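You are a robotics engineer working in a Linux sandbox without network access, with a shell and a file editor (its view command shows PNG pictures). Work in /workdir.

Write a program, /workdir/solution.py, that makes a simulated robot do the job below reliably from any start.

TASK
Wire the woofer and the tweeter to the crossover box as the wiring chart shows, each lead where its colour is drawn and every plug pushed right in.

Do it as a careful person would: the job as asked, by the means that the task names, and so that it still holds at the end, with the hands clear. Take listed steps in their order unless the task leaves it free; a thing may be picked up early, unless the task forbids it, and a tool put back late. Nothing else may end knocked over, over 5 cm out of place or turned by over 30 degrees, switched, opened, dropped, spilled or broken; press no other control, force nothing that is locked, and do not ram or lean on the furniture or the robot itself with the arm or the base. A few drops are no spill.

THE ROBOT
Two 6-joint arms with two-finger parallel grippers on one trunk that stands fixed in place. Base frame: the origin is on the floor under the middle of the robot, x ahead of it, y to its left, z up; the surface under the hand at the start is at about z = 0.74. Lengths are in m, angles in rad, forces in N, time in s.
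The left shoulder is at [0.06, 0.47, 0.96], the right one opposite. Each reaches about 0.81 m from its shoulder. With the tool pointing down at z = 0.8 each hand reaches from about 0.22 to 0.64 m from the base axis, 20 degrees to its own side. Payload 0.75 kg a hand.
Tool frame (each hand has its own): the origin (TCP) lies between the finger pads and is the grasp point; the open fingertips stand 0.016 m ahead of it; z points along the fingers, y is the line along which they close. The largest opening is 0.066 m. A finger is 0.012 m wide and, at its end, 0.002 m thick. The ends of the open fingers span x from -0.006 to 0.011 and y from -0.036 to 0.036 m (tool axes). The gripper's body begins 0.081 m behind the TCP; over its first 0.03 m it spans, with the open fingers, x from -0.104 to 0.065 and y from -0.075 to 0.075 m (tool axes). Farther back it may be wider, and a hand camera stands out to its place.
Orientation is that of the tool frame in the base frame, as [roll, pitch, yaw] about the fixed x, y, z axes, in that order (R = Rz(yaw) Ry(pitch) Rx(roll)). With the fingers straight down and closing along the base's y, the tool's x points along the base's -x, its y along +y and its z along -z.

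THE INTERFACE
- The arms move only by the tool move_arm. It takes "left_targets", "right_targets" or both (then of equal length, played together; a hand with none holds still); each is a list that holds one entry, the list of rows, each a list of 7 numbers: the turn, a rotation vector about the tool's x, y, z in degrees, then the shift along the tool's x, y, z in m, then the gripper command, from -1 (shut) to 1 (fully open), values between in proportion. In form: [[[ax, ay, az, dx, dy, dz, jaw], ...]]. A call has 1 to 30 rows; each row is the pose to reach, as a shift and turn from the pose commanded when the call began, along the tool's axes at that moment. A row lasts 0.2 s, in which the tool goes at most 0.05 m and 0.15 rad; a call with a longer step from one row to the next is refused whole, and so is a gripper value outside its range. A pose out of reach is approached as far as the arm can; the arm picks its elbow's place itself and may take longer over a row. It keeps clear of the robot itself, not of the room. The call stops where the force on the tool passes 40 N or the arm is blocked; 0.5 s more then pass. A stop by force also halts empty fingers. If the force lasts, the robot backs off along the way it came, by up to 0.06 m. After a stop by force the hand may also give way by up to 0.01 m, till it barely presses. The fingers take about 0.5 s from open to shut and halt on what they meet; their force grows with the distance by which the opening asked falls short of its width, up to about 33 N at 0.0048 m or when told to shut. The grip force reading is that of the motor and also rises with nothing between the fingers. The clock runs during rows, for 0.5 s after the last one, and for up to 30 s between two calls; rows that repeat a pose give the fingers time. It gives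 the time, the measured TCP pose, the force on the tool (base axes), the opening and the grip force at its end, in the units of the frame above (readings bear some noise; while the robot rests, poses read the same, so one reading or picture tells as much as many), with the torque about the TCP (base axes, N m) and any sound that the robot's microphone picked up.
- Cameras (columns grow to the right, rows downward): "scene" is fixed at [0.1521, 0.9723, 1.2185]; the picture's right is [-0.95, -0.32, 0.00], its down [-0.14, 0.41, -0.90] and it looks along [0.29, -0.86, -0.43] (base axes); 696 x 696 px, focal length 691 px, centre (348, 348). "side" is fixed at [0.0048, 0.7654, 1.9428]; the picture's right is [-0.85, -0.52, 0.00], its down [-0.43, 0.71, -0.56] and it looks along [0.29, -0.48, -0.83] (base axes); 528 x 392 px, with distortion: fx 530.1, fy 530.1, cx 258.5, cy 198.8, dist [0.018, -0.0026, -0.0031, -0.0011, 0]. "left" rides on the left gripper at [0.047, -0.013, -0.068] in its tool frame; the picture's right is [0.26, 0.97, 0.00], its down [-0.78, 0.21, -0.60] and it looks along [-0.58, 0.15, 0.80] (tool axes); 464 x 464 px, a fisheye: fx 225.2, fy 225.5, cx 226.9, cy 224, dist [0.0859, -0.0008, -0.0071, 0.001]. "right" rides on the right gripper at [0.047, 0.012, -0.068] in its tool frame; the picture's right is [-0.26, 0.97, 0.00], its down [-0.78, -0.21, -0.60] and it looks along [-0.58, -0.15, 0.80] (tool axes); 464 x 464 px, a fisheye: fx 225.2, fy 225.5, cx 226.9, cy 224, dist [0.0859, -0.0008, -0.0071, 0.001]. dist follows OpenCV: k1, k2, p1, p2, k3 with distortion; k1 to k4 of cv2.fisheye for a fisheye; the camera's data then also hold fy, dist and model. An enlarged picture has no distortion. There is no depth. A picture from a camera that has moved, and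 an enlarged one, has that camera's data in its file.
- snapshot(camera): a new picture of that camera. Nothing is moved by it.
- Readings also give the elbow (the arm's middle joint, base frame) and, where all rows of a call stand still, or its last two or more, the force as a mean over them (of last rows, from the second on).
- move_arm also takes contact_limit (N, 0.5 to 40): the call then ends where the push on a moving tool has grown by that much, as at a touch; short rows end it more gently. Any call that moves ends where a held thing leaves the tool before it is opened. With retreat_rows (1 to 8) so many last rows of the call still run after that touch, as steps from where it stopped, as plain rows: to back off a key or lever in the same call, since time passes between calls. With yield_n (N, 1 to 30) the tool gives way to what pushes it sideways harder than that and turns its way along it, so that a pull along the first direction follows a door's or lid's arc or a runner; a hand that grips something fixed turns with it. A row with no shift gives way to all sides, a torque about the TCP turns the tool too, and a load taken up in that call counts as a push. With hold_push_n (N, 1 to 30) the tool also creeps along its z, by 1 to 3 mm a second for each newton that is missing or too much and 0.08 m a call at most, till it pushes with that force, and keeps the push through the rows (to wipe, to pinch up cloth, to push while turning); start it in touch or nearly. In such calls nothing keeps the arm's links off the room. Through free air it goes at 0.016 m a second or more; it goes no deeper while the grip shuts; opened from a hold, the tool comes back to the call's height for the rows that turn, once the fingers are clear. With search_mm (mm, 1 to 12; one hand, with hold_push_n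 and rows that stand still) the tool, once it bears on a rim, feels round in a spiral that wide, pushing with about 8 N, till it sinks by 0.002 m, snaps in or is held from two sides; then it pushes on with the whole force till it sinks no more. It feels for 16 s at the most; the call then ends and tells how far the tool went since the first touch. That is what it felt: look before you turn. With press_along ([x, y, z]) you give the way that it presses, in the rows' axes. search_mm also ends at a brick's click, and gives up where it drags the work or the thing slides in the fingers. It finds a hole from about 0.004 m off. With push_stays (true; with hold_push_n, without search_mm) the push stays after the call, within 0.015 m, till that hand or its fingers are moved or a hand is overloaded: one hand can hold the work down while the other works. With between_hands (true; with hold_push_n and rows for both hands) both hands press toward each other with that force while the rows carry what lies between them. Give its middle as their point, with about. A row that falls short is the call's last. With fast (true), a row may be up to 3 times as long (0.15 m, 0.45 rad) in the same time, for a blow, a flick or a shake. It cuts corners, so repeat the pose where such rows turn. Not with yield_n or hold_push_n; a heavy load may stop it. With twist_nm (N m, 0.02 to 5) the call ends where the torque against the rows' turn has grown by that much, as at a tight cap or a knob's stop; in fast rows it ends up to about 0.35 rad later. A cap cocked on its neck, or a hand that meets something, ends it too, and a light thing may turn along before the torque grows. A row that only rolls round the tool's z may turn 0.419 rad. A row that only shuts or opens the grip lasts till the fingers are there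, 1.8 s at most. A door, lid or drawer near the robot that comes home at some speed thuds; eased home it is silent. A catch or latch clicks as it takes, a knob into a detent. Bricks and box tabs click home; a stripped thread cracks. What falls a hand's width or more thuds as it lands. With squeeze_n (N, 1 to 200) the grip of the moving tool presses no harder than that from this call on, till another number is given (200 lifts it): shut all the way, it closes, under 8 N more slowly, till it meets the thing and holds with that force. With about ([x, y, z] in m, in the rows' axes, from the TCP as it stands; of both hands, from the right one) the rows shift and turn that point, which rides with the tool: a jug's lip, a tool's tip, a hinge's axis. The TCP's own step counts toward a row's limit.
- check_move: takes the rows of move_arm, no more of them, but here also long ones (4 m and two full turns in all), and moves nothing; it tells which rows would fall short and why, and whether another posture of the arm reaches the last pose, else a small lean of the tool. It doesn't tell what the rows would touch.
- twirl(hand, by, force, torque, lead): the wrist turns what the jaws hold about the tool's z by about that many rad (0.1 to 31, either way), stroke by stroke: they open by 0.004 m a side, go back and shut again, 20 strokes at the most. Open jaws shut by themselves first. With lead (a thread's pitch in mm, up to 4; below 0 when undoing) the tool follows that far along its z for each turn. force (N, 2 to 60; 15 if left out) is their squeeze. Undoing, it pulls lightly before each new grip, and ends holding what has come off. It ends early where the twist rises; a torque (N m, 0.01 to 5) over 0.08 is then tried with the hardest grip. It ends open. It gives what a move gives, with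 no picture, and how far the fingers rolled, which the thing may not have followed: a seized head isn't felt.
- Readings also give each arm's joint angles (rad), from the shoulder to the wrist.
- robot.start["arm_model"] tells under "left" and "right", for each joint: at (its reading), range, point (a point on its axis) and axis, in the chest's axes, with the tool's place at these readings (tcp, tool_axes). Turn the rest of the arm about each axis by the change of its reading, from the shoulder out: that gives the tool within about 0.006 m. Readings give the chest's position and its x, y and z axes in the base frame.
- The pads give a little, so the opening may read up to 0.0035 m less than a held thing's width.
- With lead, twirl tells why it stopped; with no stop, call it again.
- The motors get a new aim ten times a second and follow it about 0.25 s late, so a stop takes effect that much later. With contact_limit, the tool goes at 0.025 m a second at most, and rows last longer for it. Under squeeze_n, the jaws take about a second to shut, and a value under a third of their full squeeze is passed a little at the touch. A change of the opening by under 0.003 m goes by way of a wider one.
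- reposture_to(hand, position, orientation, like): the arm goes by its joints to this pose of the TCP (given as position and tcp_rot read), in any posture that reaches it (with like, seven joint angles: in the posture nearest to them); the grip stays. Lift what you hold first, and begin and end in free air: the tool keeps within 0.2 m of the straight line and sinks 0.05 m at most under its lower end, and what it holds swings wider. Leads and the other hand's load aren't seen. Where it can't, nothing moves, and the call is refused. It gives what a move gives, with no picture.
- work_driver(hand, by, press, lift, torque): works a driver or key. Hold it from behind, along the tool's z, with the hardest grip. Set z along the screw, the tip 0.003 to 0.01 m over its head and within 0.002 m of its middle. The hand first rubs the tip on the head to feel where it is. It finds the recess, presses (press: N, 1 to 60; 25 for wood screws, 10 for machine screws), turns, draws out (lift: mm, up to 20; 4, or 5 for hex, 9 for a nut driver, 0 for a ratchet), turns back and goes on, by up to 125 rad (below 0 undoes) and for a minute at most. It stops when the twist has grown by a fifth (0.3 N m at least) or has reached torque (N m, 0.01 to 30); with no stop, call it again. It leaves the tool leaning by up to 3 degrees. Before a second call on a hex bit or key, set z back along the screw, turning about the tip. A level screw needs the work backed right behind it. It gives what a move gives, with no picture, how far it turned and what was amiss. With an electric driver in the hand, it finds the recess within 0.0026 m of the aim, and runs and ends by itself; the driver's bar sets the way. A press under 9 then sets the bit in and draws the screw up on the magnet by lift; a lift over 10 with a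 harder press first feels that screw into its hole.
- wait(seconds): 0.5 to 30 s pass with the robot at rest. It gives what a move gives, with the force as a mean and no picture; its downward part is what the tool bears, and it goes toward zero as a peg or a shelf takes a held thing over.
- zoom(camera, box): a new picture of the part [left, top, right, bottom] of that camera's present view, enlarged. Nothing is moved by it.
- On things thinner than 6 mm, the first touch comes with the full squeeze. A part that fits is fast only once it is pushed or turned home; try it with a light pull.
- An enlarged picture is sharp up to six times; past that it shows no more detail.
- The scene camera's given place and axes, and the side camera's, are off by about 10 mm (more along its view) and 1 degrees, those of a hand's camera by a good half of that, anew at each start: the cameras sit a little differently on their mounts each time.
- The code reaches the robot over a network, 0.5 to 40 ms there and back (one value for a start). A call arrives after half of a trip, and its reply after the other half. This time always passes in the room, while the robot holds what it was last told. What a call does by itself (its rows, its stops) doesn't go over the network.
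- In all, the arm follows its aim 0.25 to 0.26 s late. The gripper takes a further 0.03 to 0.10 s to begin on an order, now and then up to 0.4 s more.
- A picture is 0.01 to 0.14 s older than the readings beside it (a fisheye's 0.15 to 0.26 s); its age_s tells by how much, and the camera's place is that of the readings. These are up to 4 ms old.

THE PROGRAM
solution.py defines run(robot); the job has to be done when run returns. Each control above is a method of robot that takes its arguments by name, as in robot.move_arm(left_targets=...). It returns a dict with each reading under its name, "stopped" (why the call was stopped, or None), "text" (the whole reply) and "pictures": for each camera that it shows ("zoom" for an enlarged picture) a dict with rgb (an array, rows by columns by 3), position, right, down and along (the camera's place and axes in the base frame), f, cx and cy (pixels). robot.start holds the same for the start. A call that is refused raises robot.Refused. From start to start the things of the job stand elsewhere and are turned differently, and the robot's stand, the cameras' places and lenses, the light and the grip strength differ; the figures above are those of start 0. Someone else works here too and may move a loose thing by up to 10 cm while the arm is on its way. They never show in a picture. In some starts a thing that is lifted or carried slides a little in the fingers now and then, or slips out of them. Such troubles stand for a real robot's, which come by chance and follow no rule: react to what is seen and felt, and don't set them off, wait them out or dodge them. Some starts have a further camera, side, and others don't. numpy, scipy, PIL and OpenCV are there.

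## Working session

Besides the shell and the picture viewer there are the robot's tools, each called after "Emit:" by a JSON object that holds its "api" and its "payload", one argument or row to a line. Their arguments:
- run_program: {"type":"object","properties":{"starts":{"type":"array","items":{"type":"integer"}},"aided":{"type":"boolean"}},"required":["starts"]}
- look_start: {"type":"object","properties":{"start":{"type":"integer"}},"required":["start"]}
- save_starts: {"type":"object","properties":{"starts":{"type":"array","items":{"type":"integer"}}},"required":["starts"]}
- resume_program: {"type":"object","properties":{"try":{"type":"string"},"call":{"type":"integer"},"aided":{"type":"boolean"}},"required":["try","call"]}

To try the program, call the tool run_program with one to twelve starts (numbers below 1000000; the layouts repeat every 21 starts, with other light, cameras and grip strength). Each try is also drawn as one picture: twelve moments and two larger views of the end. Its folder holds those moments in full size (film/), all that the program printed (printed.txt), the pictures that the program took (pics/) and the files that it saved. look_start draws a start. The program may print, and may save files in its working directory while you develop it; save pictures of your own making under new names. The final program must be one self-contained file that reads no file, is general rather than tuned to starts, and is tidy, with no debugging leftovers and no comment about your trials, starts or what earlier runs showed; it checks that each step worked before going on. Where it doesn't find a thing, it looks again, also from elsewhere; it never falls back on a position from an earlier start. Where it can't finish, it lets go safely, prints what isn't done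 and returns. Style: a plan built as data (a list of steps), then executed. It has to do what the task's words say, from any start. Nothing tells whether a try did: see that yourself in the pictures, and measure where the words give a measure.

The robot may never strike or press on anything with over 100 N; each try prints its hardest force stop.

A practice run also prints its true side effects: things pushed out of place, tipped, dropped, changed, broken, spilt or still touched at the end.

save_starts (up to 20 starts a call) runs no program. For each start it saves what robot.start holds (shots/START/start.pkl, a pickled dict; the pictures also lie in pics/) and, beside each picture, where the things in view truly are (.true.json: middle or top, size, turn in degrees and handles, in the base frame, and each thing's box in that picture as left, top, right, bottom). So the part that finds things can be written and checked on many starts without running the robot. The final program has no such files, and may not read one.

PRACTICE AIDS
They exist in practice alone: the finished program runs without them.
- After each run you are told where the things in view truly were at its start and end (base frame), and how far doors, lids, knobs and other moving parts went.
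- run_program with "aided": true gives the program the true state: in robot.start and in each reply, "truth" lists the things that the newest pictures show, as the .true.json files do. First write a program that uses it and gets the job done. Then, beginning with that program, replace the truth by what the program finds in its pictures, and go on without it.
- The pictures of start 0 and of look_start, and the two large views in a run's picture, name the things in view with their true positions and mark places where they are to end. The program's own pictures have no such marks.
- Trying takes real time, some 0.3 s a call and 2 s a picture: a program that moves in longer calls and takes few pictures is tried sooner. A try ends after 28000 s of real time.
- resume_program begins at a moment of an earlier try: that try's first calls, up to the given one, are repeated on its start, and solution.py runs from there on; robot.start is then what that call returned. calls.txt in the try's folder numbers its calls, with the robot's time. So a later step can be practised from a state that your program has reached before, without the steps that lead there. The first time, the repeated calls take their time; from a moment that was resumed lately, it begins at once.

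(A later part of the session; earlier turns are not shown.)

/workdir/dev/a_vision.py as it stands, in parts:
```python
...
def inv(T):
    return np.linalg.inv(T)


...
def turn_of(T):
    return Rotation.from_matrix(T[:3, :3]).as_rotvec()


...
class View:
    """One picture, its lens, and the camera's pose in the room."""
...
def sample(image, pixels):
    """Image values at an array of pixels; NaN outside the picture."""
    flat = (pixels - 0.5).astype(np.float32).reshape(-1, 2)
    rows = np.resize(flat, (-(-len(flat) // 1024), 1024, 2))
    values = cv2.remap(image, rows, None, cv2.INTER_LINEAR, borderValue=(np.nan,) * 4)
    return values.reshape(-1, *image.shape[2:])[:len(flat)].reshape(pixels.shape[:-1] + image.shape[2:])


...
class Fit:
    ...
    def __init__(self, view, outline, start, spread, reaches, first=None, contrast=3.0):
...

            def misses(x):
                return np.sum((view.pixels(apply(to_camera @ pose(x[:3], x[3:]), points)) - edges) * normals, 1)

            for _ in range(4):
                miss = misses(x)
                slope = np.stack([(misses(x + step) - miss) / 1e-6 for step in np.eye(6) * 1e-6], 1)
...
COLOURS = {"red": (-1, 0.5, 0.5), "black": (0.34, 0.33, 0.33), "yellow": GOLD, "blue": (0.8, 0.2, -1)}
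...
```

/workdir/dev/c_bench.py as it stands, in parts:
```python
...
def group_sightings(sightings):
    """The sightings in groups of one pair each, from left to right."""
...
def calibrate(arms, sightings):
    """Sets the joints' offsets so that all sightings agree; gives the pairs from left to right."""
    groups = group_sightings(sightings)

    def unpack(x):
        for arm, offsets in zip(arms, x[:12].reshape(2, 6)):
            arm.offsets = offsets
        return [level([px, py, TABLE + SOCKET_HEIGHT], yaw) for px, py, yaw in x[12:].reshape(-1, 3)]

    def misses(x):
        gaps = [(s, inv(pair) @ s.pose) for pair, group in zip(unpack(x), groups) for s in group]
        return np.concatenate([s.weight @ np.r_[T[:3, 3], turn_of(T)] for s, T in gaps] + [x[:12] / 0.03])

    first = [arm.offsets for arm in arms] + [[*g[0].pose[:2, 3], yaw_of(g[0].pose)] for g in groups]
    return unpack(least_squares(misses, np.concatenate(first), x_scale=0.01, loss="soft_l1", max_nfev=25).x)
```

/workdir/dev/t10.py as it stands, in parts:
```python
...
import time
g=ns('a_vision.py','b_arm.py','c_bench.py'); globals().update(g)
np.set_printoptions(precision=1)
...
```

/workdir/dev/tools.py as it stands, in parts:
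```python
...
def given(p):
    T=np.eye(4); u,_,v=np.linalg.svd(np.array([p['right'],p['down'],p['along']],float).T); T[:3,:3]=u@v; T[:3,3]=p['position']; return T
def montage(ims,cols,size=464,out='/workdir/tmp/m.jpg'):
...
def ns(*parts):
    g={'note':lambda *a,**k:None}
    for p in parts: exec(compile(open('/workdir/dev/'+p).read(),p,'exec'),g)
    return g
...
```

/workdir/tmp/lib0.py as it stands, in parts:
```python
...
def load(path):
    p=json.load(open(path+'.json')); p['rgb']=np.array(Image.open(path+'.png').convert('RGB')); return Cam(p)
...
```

```bash
cd /workdir/dev; python3 - <<'E'
s=open('a_vision.py').read()
s=s.replace("rows = np.resize(flat, (-(-len(flat) // 1024), 1024, 2))","rows = np.resize(flat, (len(flat) // 1024 + 1, 1024, 2))")
s=s.replace("    return Rotation.from_matrix(T[:3, :3]).as_rotvec()","    return Rotation.from_matrix(T[:3, :3]).as_rotvec()")
open('a_vision.py','w').write(s)
s=open('c_bench.py').read()
s=s.replace('''    def misses(x):
        gaps = [(s, inv(pair) @ s.pose) for pair, group in zip(unpack(x), groups) for s in group]
        return np.concatenate([s.weight @ np.r_[T[:3, 3], turn_of(T)] for s, T in gaps] + [x[:12] / 0.03])
''','''    def misses(x):
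        gaps = np.array([inv(pair) @ s.pose for pair, group in zip(unpack(x), groups) for s in group])
        gaps = np.c_[gaps[:, :3, 3], Rotation.from_matrix(gaps[:, :3, :3]).as_rotvec()]
        return np.r_[np.einsum("nij,nj->ni", weights, gaps).ravel(), x[:12] / 0.03]
''').replace('''    groups = group_sightings(sightings)

    def unpack''','''    groups = group_sightings(sightings)
    weights = np.array([s.weight for group in groups for s in group])

    def unpack''').replace('loss="soft_l1", max_nfev=25','loss="soft_l1", f_scale=2, ftol=1e-3')
open('c_bench.py','w').write(s)
E
python3 t10.py
```

```text
1 far 12 1.7s [array([ -9.6,  15.4, -15.6, -24.5,  14.4, -11.3]), array([-18.4,   1.6,  -2.7,  50.8, -20.4, -27.4])]
    [array([2.5, 5.1, 1.1]), array([4.7, 3.9, 0.9]), array([6.7, 6.2, 0.9]), array([7. , 4.3, 0.3])]
1 all 41 5.6s [array([ -0.5,  14.8, -15.8, -27.6,  14.3,  -8.3]), array([-18.6,   0.2,  -1. ,  54.2, -12.5, -19.8])]
    [array([2.1, 2.3, 0.6]), array([2.8, 0.3, 0.4]), array([4.1, 1.9, 0.2]), array([ 3.1,  1.7, -0.2])]
  left 0 3.3s red 0.75 0.81 [ 0.2  1.  -0.8] 0 | red 0.67 0.72 [ 0.4  1.7 -0.4] 2 | bla 0.49 0.85 [-0.5  4.   1. ] 0 | bla 0.47 0.64 [-0.3  4.5  0.5] -1 | bla 0.32 0.31 [-19.6 606.   -0.3] 171 | bla 0.31 0.31 [-76.7 408.7  -0.2] -41 None
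  left 1 2.5s red 0.68 0.69 [ 0.2  1.  -0.5] -0 | red 0.38 0.60 [ 0.6  1.4 -0. ] 4 | bla 0.42 0.47 [-14.7 605.4  -0.5] -12 | bla 0.37 0.82 [-0.4  3.5  1. ] -0 None
  left 2 2.7s red 0.74 0.91 [ 0.8  0.9 -0.1] 1 | red 0.61 0.64 [ 1.8  0.7 -0.5] 2 | bla 0.62 0.93 [0.7 1.9 0.8] 0 | bla 0.45 0.42 [-0.3  4.7 -0. ] -6 | yel 0.46 0.45 [ 2.5  1.  -0. ] 0 None
  left 3 2.8s red 0.66 0.85 [ 0.6  1.3 -0.1] -0 | red 0.53 0.73 [ 1.3  1.1 -0.4] 3 | bla 0.41 0.73 [1.2 1.8 0.1] -1 | bla 0.36 0.57 [1.5 1.8 0.3] 2 | bla 0.35 0.37 [-81.9 410.8  -0. ] -14 | bla 0.33 0.54 [-6.7  3.8  0.6] 1 None
  left 4 3.1s red 0.69 0.73 [ 0.4  1.8 -0.5] -0 | red 0.55 0.64 [ 1.6  1.9 -0.6] -2 | bla 0.68 0.95 [0.8 1.5 0.3] 0 | bla 0.56 0.96 [1.5 1.7 0.2] 0 | yel 0.71 0.83 [ 3.5 -0.1 -0.6] 1 | yel 0.67 0.95 [ 3.9 -0.7 -0.6] 0 None
  left 5 3.0s red 0.63 0.60 [ 0.7  2.7 -0.3] 2 | red 0.49 0.65 [-0.7  2.6 -0.5] -4 | bla 0.57 0.84 [0.6 2.  0.4] -1 | bla 0.48 0.89 [1.8 2.3 0.4] 1 | bla 0.43 0.82 [-0.4  2.3  1.1] 2 | yel 0.56 0.89 [ 3.6 -0.8 -0.5] 2 | yel 0.54 0.77 [ 3.4 -0.4 -0.7] 0 None
  right 6 5.7s yel 0.55 0.53 [ 2.4  1.3 -0.2] 2 | blu 0.57 0.79 [ 1.8  1.7 -0.4] 0 | blu 0.56 0.58 [ 1.6  1.6 -0.4] 0 None
  right 7 4.8s yel 0.53 0.86 [ 3.8  2.4 -0.4] -0 | yel 0.50 0.66 [ 3.2  2.  -0.3] 1 | blu 0.51 0.61 [ 2.   1.9 -0.2] -0 | blu 0.46 0.77 [ 1.9  2.1 -0.5] 1 None
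  right 8 2.9s bla 0.32 0.75 [ 2.  -0.7  0.2] -0 | yel 0.59 0.79 [ 2.4  1.2 -0.7] 0 | yel 0.58 0.67 [ 2.3  1.  -0.6] 0 | blu 0.70 0.92 [ 2.1  0.8 -0.5] -0 | blu 0.68 0.62 [ 2.7  1.3 -0.2] 1 None
  right 9 3.3s red 0.62 0.79 [ 3.8  0.6 -0.2] -3 | bla 0.56 0.81 [ 3.  -0.4  0.2] 1 | yel 0.49 0.67 [ 2.7  1.3 -0.6] -0 | yel 0.45 0.60 [-9.4 -2.8 -0.4] -179 | blu 0.52 0.78 [ 1.8  0.9 -0.2] -1 | blu 0.50 0.71 [ 1.7  0.3 -0.3] 4 None
  right 10 3.7s red 0.56 0.67 [ 2.6  0.1 -0.4] 2 | red 0.56 0.58 [ 2.8  0.7 -0.5] -4 | bla 0.59 0.82 [ 2.3 -0.5  0. ] -0 | bla 0.54 0.88 [ 2.6  0.5 -0.3] -0 | yel 0.67 0.84 [ 2.3  0.5 -0.1] -0 | yel 0.64 0.74 [ 2.3  0.1 -0.7] -0 | blu 0.74 0.71 [ 2.1  0.9 -0.5] 1 | blu 0.63 0.61 [ 2.6  1.6 -0.3] 2 None
  right 11 3.7s red 0.65 0.76 [ 3.1 -0.2 -0.5] -1 | red 0.53 0.56 [ 3.4  0.4 -0.2] -4 | bla 0.62 0.84 [ 2.7 -0.6  0.1] 0 | bla 0.48 0.79 [2.7 0.5 0.1] 3 | yel 0.48 0.77 [-3.4 -1.6 -0.2] -179 | yel 0.43 0.59 [-9.8 -3.   0.2] -181 | blu 0.60 0.53 [1.3 1.4 0.1] 2 | blu 0.56 0.60 [ 3.1  1.1 -0.2] 5 None
8 far 6 1.4s [array([ 38.3,   2.4,  -4.1, -23.2, -14.7,  13.3]), array([ 17.9, -16.2,   3.8,   8.8,   5.2, -38.9])]
    [array([-1.8, -8.3, -0.7]), array([-2.8, -6.7, -0.9]), array([-5.9, -3.7, -0.5]), array([-5.3, -6.6,  0. ])]
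8 all 26 6.3s [array([  9.8,  -0.7,   8.1, -22.7, -40.3,  -4.3]), array([  0. ,   2.9,  -2.7,  -5.5, -22.4, -55.2])]
    [array([ 3.3, 14.3, -0.4]), array([ -7.3, 185.6,   4.7]), array([ 13. , 129.1,  -0.1]), array([ -4. , 183.4,  -6. ])]
  left 0 2.9s red 0.58 0.88 [ 4.  -0.2 -0.4] -0 | bla 0.52 0.86 [3.8 2.3 0.8] 0 | bla 0.47 0.82 [3.8 1.  0.8] 0 | yel 0.47 0.70 [4.1 0.2 0.3] -1 None
  left 1 2.0s red 0.49 0.76 [3.3 0.4 0. ] -2 | bla 0.43 0.56 [4.2 0.1 0.2] -1 | bla 0.30 0.80 [4.6 2.9 0. ] -5 None
  left 2 2.9s red 0.66 0.87 [ 4.6  1.  -1. ] -1 | red 0.62 0.72 [ 3.7 -0.2 -0.5] -3 | yel 0.62 0.74 [-4.2 -0.1 -0.1] 176 | yel 0.59 0.75 [-3.  -0.6 -0.3] -182 | blu 0.52 0.57 [ 3.3 -0.3 -0.1] 5 None
  left 3 3.5s red 0.62 0.73 [ 3.8  0.6 -0.3] -5 | red 0.59 0.68 [ 3.6  1.4 -0.2] -3 | bla 0.36 0.64 [-3.7  1.9  0.1] 179 | bla 0.30 0.40 [-4.3  2.   0.4] 3 | yel 0.62 0.74 [-3.6 -0.1  0.1] 177 | yel 0.57 0.72 [-4.6 -0.3  0. ] -182 None
  left 4 3.9s red 0.63 0.73 [ 2.9  1.1 -0.5] -4 | red 0.56 0.74 [ 1.6  0.5 -0.2] -6 | bla 0.65 0.93 [ 2.5 -0.7  0.2] 0 | bla 0.39 0.56 [-6.7  1.6  0.6] 1 | yel 0.63 0.73 [-4.8 -0.3  0.1] -182 | yel 0.57 0.76 [-4.4 -0.3  0.7] -180 | blu 0.67 0.77 [ 4.4 -0.8 -0.5] 0 | blu 0.60 0.86 [ 3.2 -0.8 -0.6] 1 None
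  left 5 3.8s red 0.70 0.74 [ 3.1  1.2 -0. ] -4 | red 0.65 0.68 [ 3.6  0.1 -0.1] -6 | bla 0.52 0.85 [3.  0.2 0.3] 2 | bla 0.38 0.66 [ 8.8 -0.3  0.4] 2 | bla 0.35 0.60 [-4.1  2.   0.6] 3 | yel 0.57 0.70 [-7.6  0.4  0.2] -183 | yel 0.46 0.72 [-2.8  0.4  0.3] -181 | blu 0.49 0.83 [ 3.2 -0.8 -0.5] 1 None
  right 6 7.6s bla 0.36 0.40 [  35.5 -746.     0.2] 5 | bla 0.30 0.45 [  26.  -891.9    0.2] -77 | blu 0.32 0.44 [ 1.8 -0.1 -0. ] 0 None
  right 7 6.6s bla 0.37 0.52 [  38.7 -746.1    0.3] 4 | bla 0.35 0.39 [  26.5 -865.    -0.7] 100 | yel 0.61 0.65 [-7.2 -0.5 -0.1] -182 | blu 0.73 0.74 [ 2.1 -0.1 -0.2] -2 | blu 0.63 0.61 [ 2.2 -0.2 -0.5] -4 None
  right 8 6.0s yel 0.56 0.65 [-6.3 -1.7 -0.7] -181 | yel 0.53 0.66 [-4.9 -3.  -0. ] -175 | blu 0.77 0.63 [ 4.3 -2.3 -0. ] -0 | blu 0.60 0.63 [ 3.2 -2.5 -0. ] -1 None
  right 9 4.7s bla 0.31 0.67 [ 6.4 -5.4  0.3] -0 | yel 0.54 0.64 [ 2.5 -2.1 -0.3] -5 | yel 0.52 0.72 [-4.  -1.3 -0.5] -182 | blu 0.73 0.67 [ 4.4 -1.5 -0.5] 1 | blu 0.56 0.54 [ 3.1 -1.3 -0.3] 1 None
  right 10 2.6s bla 0.53 0.83 [ 3.4 -2.6  0.2] -0 | bla 0.49 0.78 [ 3.  -3.6 -0. ] -1 | yel 0.60 0.73 [-3.6 -2.   0.3] -181 | yel 0.56 0.79 [ 4.4 -1.8 -0.3] 0 None
  right 11 3.4s bla 0.54 0.80 [ 3.2 -3.9  0.2] -0 | bla 0.50 0.83 [ 3.4 -2.8  0.5] 0 | yel 0.48 0.77 [-2.4 -1.5  0.3] -182 | yel 0.48 0.76 [-1.9 -1.7 -0.4] -180 | blu 0.53 0.92 [ 6.5 -3.  -0.1] 0 | blu 0.42 0.78 [ 6.6 -2.7  0.2] 1 None
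16 far 4 1.0s [array([ -7.5, -22.5,  12. , -14.3,   4.8, -16.8]), array([-12.8, -20.4,  -9.3,  73.7,  26.5, -19.6])]
    [array([-1.5,  8. , -0.1]), array([ -13.6, -122.6,   -1. ]), array([   2.6, -181.6,    3.4])]
16 all 26 5.3s [array([ 18.6,   0.3,   4. , -50.4,   5.7,  42.5]), array([-11.9,   1.7,  -9.4,  49. ,  25. , -16.3])]
    [array([-3.7,  2.8,  0.8]), array([-3. ,  2.6,  0.1]), array([-2.6,  3.8,  0.1]), array([-1.5,  1.6,  0.7])]
  left 0 4.7s red 0.72 0.80 [-3.5  0.6 -0.6] 2 | red 0.67 0.63 [-2.4  1.  -0.1] 4 None
  left 1 3.7s red 0.72 0.63 [-4.4  0.8 -0.2] 3 | bla 0.42 0.43 [ 58.8 696.9  -0.5] -63 None
  left 2 3.7s red 0.71 0.71 [-3.9  2.5 -0.2] 0 | red 0.68 0.83 [-4.2  2.3 -0.7] 1 | bla 0.46 0.73 [-4.4  4.1  0.5] 0 | bla 0.41 0.81 [-4.4  4.1  1.1] -1 None
  left 3 2.5s red 0.60 0.54 [-4.4  2.4 -0.3] 4 | red 0.60 0.73 [-5.1  2.5 -0.4] 2 | bla 0.43 0.49 [-3.3  3.5  0.1] 1 None
  left 4 4.0s red 0.58 0.70 [-5.   3.4 -0.4] 1 | red 0.55 0.86 [-4.8  3.  -0.1] 1 | bla 0.53 0.92 [-4.3  3.6  0.9] -0 | bla 0.52 0.87 [-5.   3.8  0.7] -0 | yel 0.61 0.63 [-5.   3.8 -0.3] 2 | yel 0.57 0.57 [-3.8  3.3 -0.3] 5 None
  left 5 3.0s red 0.48 0.61 [-5.8  3.7 -0.5] 2 | red 0.42 0.82 [-5.3  3.4  0. ] 2 | bla 0.45 0.50 [-3.8  3.9  0.2] 2 | bla 0.41 0.51 [-4.1  4.2  0.3] 3 | yel 0.52 0.54 [-5.   4.2 -0. ] 2 None
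  right 6 5.4s yel 0.55 0.67 [-10.9   5.7  -0.4] -176 | yel 0.52 0.57 [-12.1   7.1  -0.2] -174 | blu 0.52 0.78 [-4.2  4.9 -0.2] 1 | blu 0.50 0.71 [-2.9  3.9 -0.5] 2 None
  right 7 5.2s yel 0.47 0.63 [-11.4   7.6  -0.3] -175 | yel 0.46 0.73 [-10.   6.  -0.] -176 | blu 0.37 0.66 [-7.9  4.1  0.1] -180 | blu 0.35 0.79 [-2.6  4.2  0. ] 2 None
  right 8 4.1s bla 0.45 0.90 [-5.2  2.2  0.2] 1 | bla 0.44 0.84 [-4.7  2.   0.2] 0 | yel 0.56 0.73 [-12.    2.4   0. ] -180 | yel 0.55 0.66 [-12.5   1.1   0.3] -179 | blu 0.56 0.55 [-3.2  1.4 -0.4] 3 | blu 0.49 0.50 [-3.   1.3  0. ] 2 None
  right 9 5.0s red 0.49 0.83 [-4.2  3.9 -0.6] -0 | bla 0.46 0.96 [-4.8  2.7  0. ] 1 | yel 0.43 0.73 [-12.4   2.9  -0.1] -181 | yel 0.41 0.72 [-14.6   0.9   0.1] -177 | blu 0.37 0.63 [-3.5  1.2 -0.2] 6 | blu 0.35 0.43 [-6.9 -0.8 -0.1] -178 None
  right 10 4.6s red 0.49 0.49 [-8.5 -0.1 -0.6] 2 | red 0.47 0.70 [-8.8 -0.5 -0.4] 2 | bla 0.52 0.97 [-6.6  0.8  0.2] -0 | bla 0.47 0.77 [-7.3  1.1  0.4] 1 | yel 0.57 0.60 [-15.7   0.1  -0.7] -179 | yel 0.54 0.43 [-5.5  2.1 -0. ] 3 | blu 0.43 0.51 [-4.5  1.  -0.2] 4 | blu 0.36 0.49 [-3.1  0.1 -0.2] 6 None
  right 11 4.1s red 0.47 0.77 [-7.9 -0.2 -0.8] -0 | red 0.41 0.51 [-8.4 -0.3 -0.1] 1 | bla 0.43 0.92 [-6.9  0.7  0.5] -0 | bla 0.38 0.66 [-7.3  1.3  0.4] 2 | yel 0.47 0.59 [-11.5   0.6  -0. ] 172 | yel 0.45 0.66 [-16.    0.1  -0.2] -177 | blu 0.36 0.60 [-4.2 -0.3  0.1] -4 | blu 0.33 0.57 [-7.4 -3.9 -0. ] -177 None
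```

View /workdir/tmp/m.jpg

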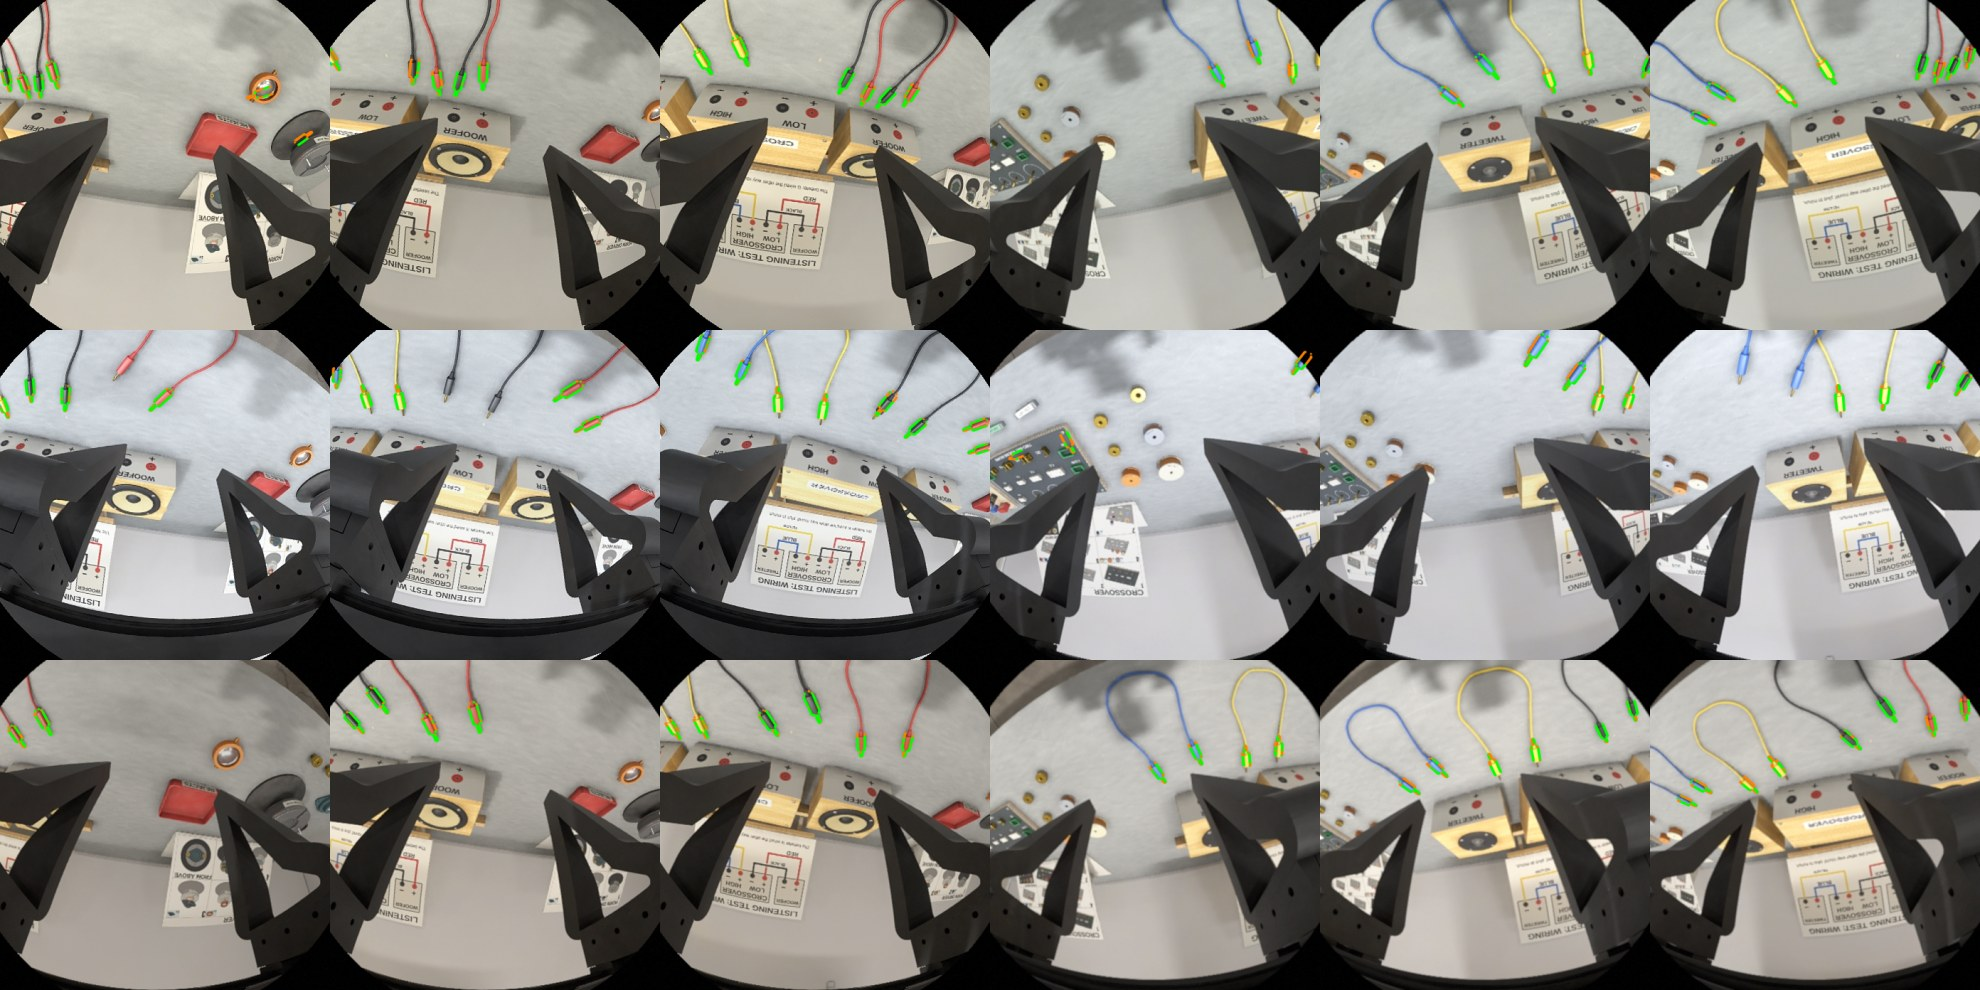

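```bash
cd /workdir/dev; cat > t11.py <<'E'
from tools import *
g=ns('a_vision.py'); globals().update(g)
crops={c:[] for c in COLOURS}
for i in range(21):
    st=pickle.load(open(f'../shots/{i}/start.pkl','rb'))
    for h in('left','right'):
        f=glob.glob(f'../shots/{i}/pics/*{h}.true.json')[0]; T=json.load(open(f)); T=T['things'] if isinstance(T,dict) else T
        v=View(st['pictures'][h],given(st['pictures'][h]))
        for t in T:
            if 'plug' in t['name']:
                b=[x for k,x in t.items() if 'box' in k][0]; cx,cy=(b[0]+b[2])/2,(b[1]+b[3])/2
                if 14<cx<450 and 14<cy<450: crops[t['name'].split()[0]].append(cv2.getRectSubPix(st['pictures'][h]['rgb'],(36,36),(cx,cy)))
print({c:len(v) for c,v in crops.items()})
montage([im for c in crops for im in crops[c][:40]],20,96)
E
python3 t11.py
```

```text
Traceback (most recent call last):
  File "/workdir/dev/t11.py", line 11, in <module>
    b=[x for k,x in t.items() if 'box' in k][0]; cx,cy=(b[0]+b[2])/2,(b[1]+b[3])/2
      ~~~~~~~~~~~~~~~~~~~~~~~~~~~~~~~~~~~~~~^^^
IndexError: list index out of range
```

View /workdir/tmp/m.jpg

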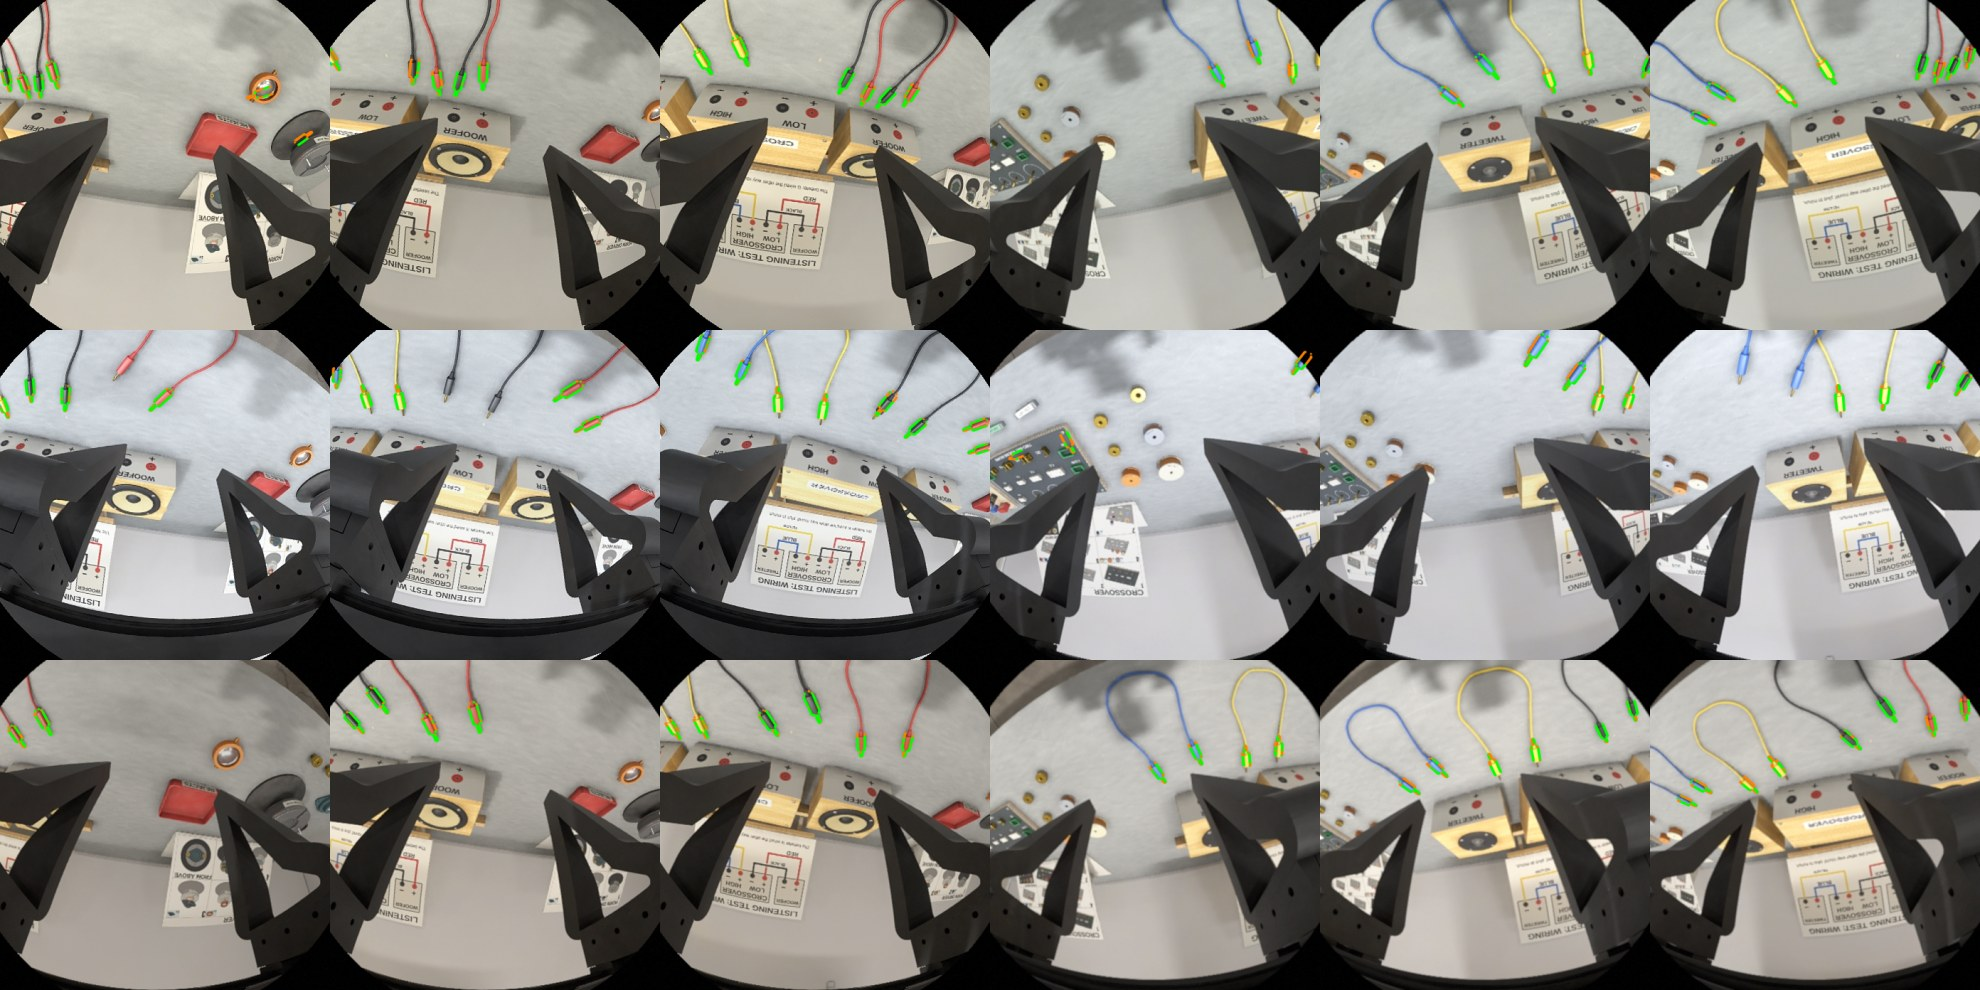

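```bash
cd /workdir/dev; head -c 600 ../shots/0/pics/*left.true.json; echo; sed -i "s/b=\[x for k,x in t.items() if 'box' in k\]\[0\]/b=[x for k,x in t.items() if isinstance(x,list) and len(x)==4 and not isinstance(x[0],list)][0]/" t11.py; python3 t11.py
```

```text
{"time_s": 0.0, "things": [{"name": "red test lead", "centre": [0.345, 0.389, 0.743], "corners": [[0.287, 0.399, 0.742], [0.337, 0.332, 0.742], [0.435, 0.4, 0.746], [0.39, 0.467, 0.746]], "top_z": 0.746, "box": [211, 26, 291, 124]}, {"name": "red plug", "centre": [0.413, 0.482, 0.746], "size": [0.012, 0.012, 0.058], "yaw": -56.0, "tilt": 90, "foot_top_z": [0.74, 0.752], "box": [286, 108, 298, 141]}, {"name": "red plug", "centre": [0.457, 0.415, 0.746], "size": [0.012, 0.012, 0.058], "yaw": -56.0, "tilt": 90, "foot_top_z": [0.74, 0.752], "box": [241, 121, 253, 153]}, {"name": "black test lead",Traceback (most recent call last):
  File "/workdir/dev/t11.py", line 11, in <module>
    b=[x for k,x in t.items() if isinstance(x,list) and len(x)==4 and not isinstance(x[0],list)][0]; cx,cy=(b[0]+b[2])/2,(b[1]+b[3])/2
      ~~~~~~~~~~~~~~~~~~~~~~~~~~~~~~~~~~~~~~~~~~~~~~~~~~~~~~~~~~~~~~~~~~~~~~~~~~~~~~~~~~~~~~~~~~^^^
IndexError: list index out of range
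```

```bash
cd /workdir/dev; sed -i "s/if 'plug' in t\['name'\]:/if 'plug' in t['name'] and 'box' in t:/" t11.py; python3 t11.py
```

```text
{'red': 66, 'black': 83, 'yellow': 81, 'blue': 60}
```

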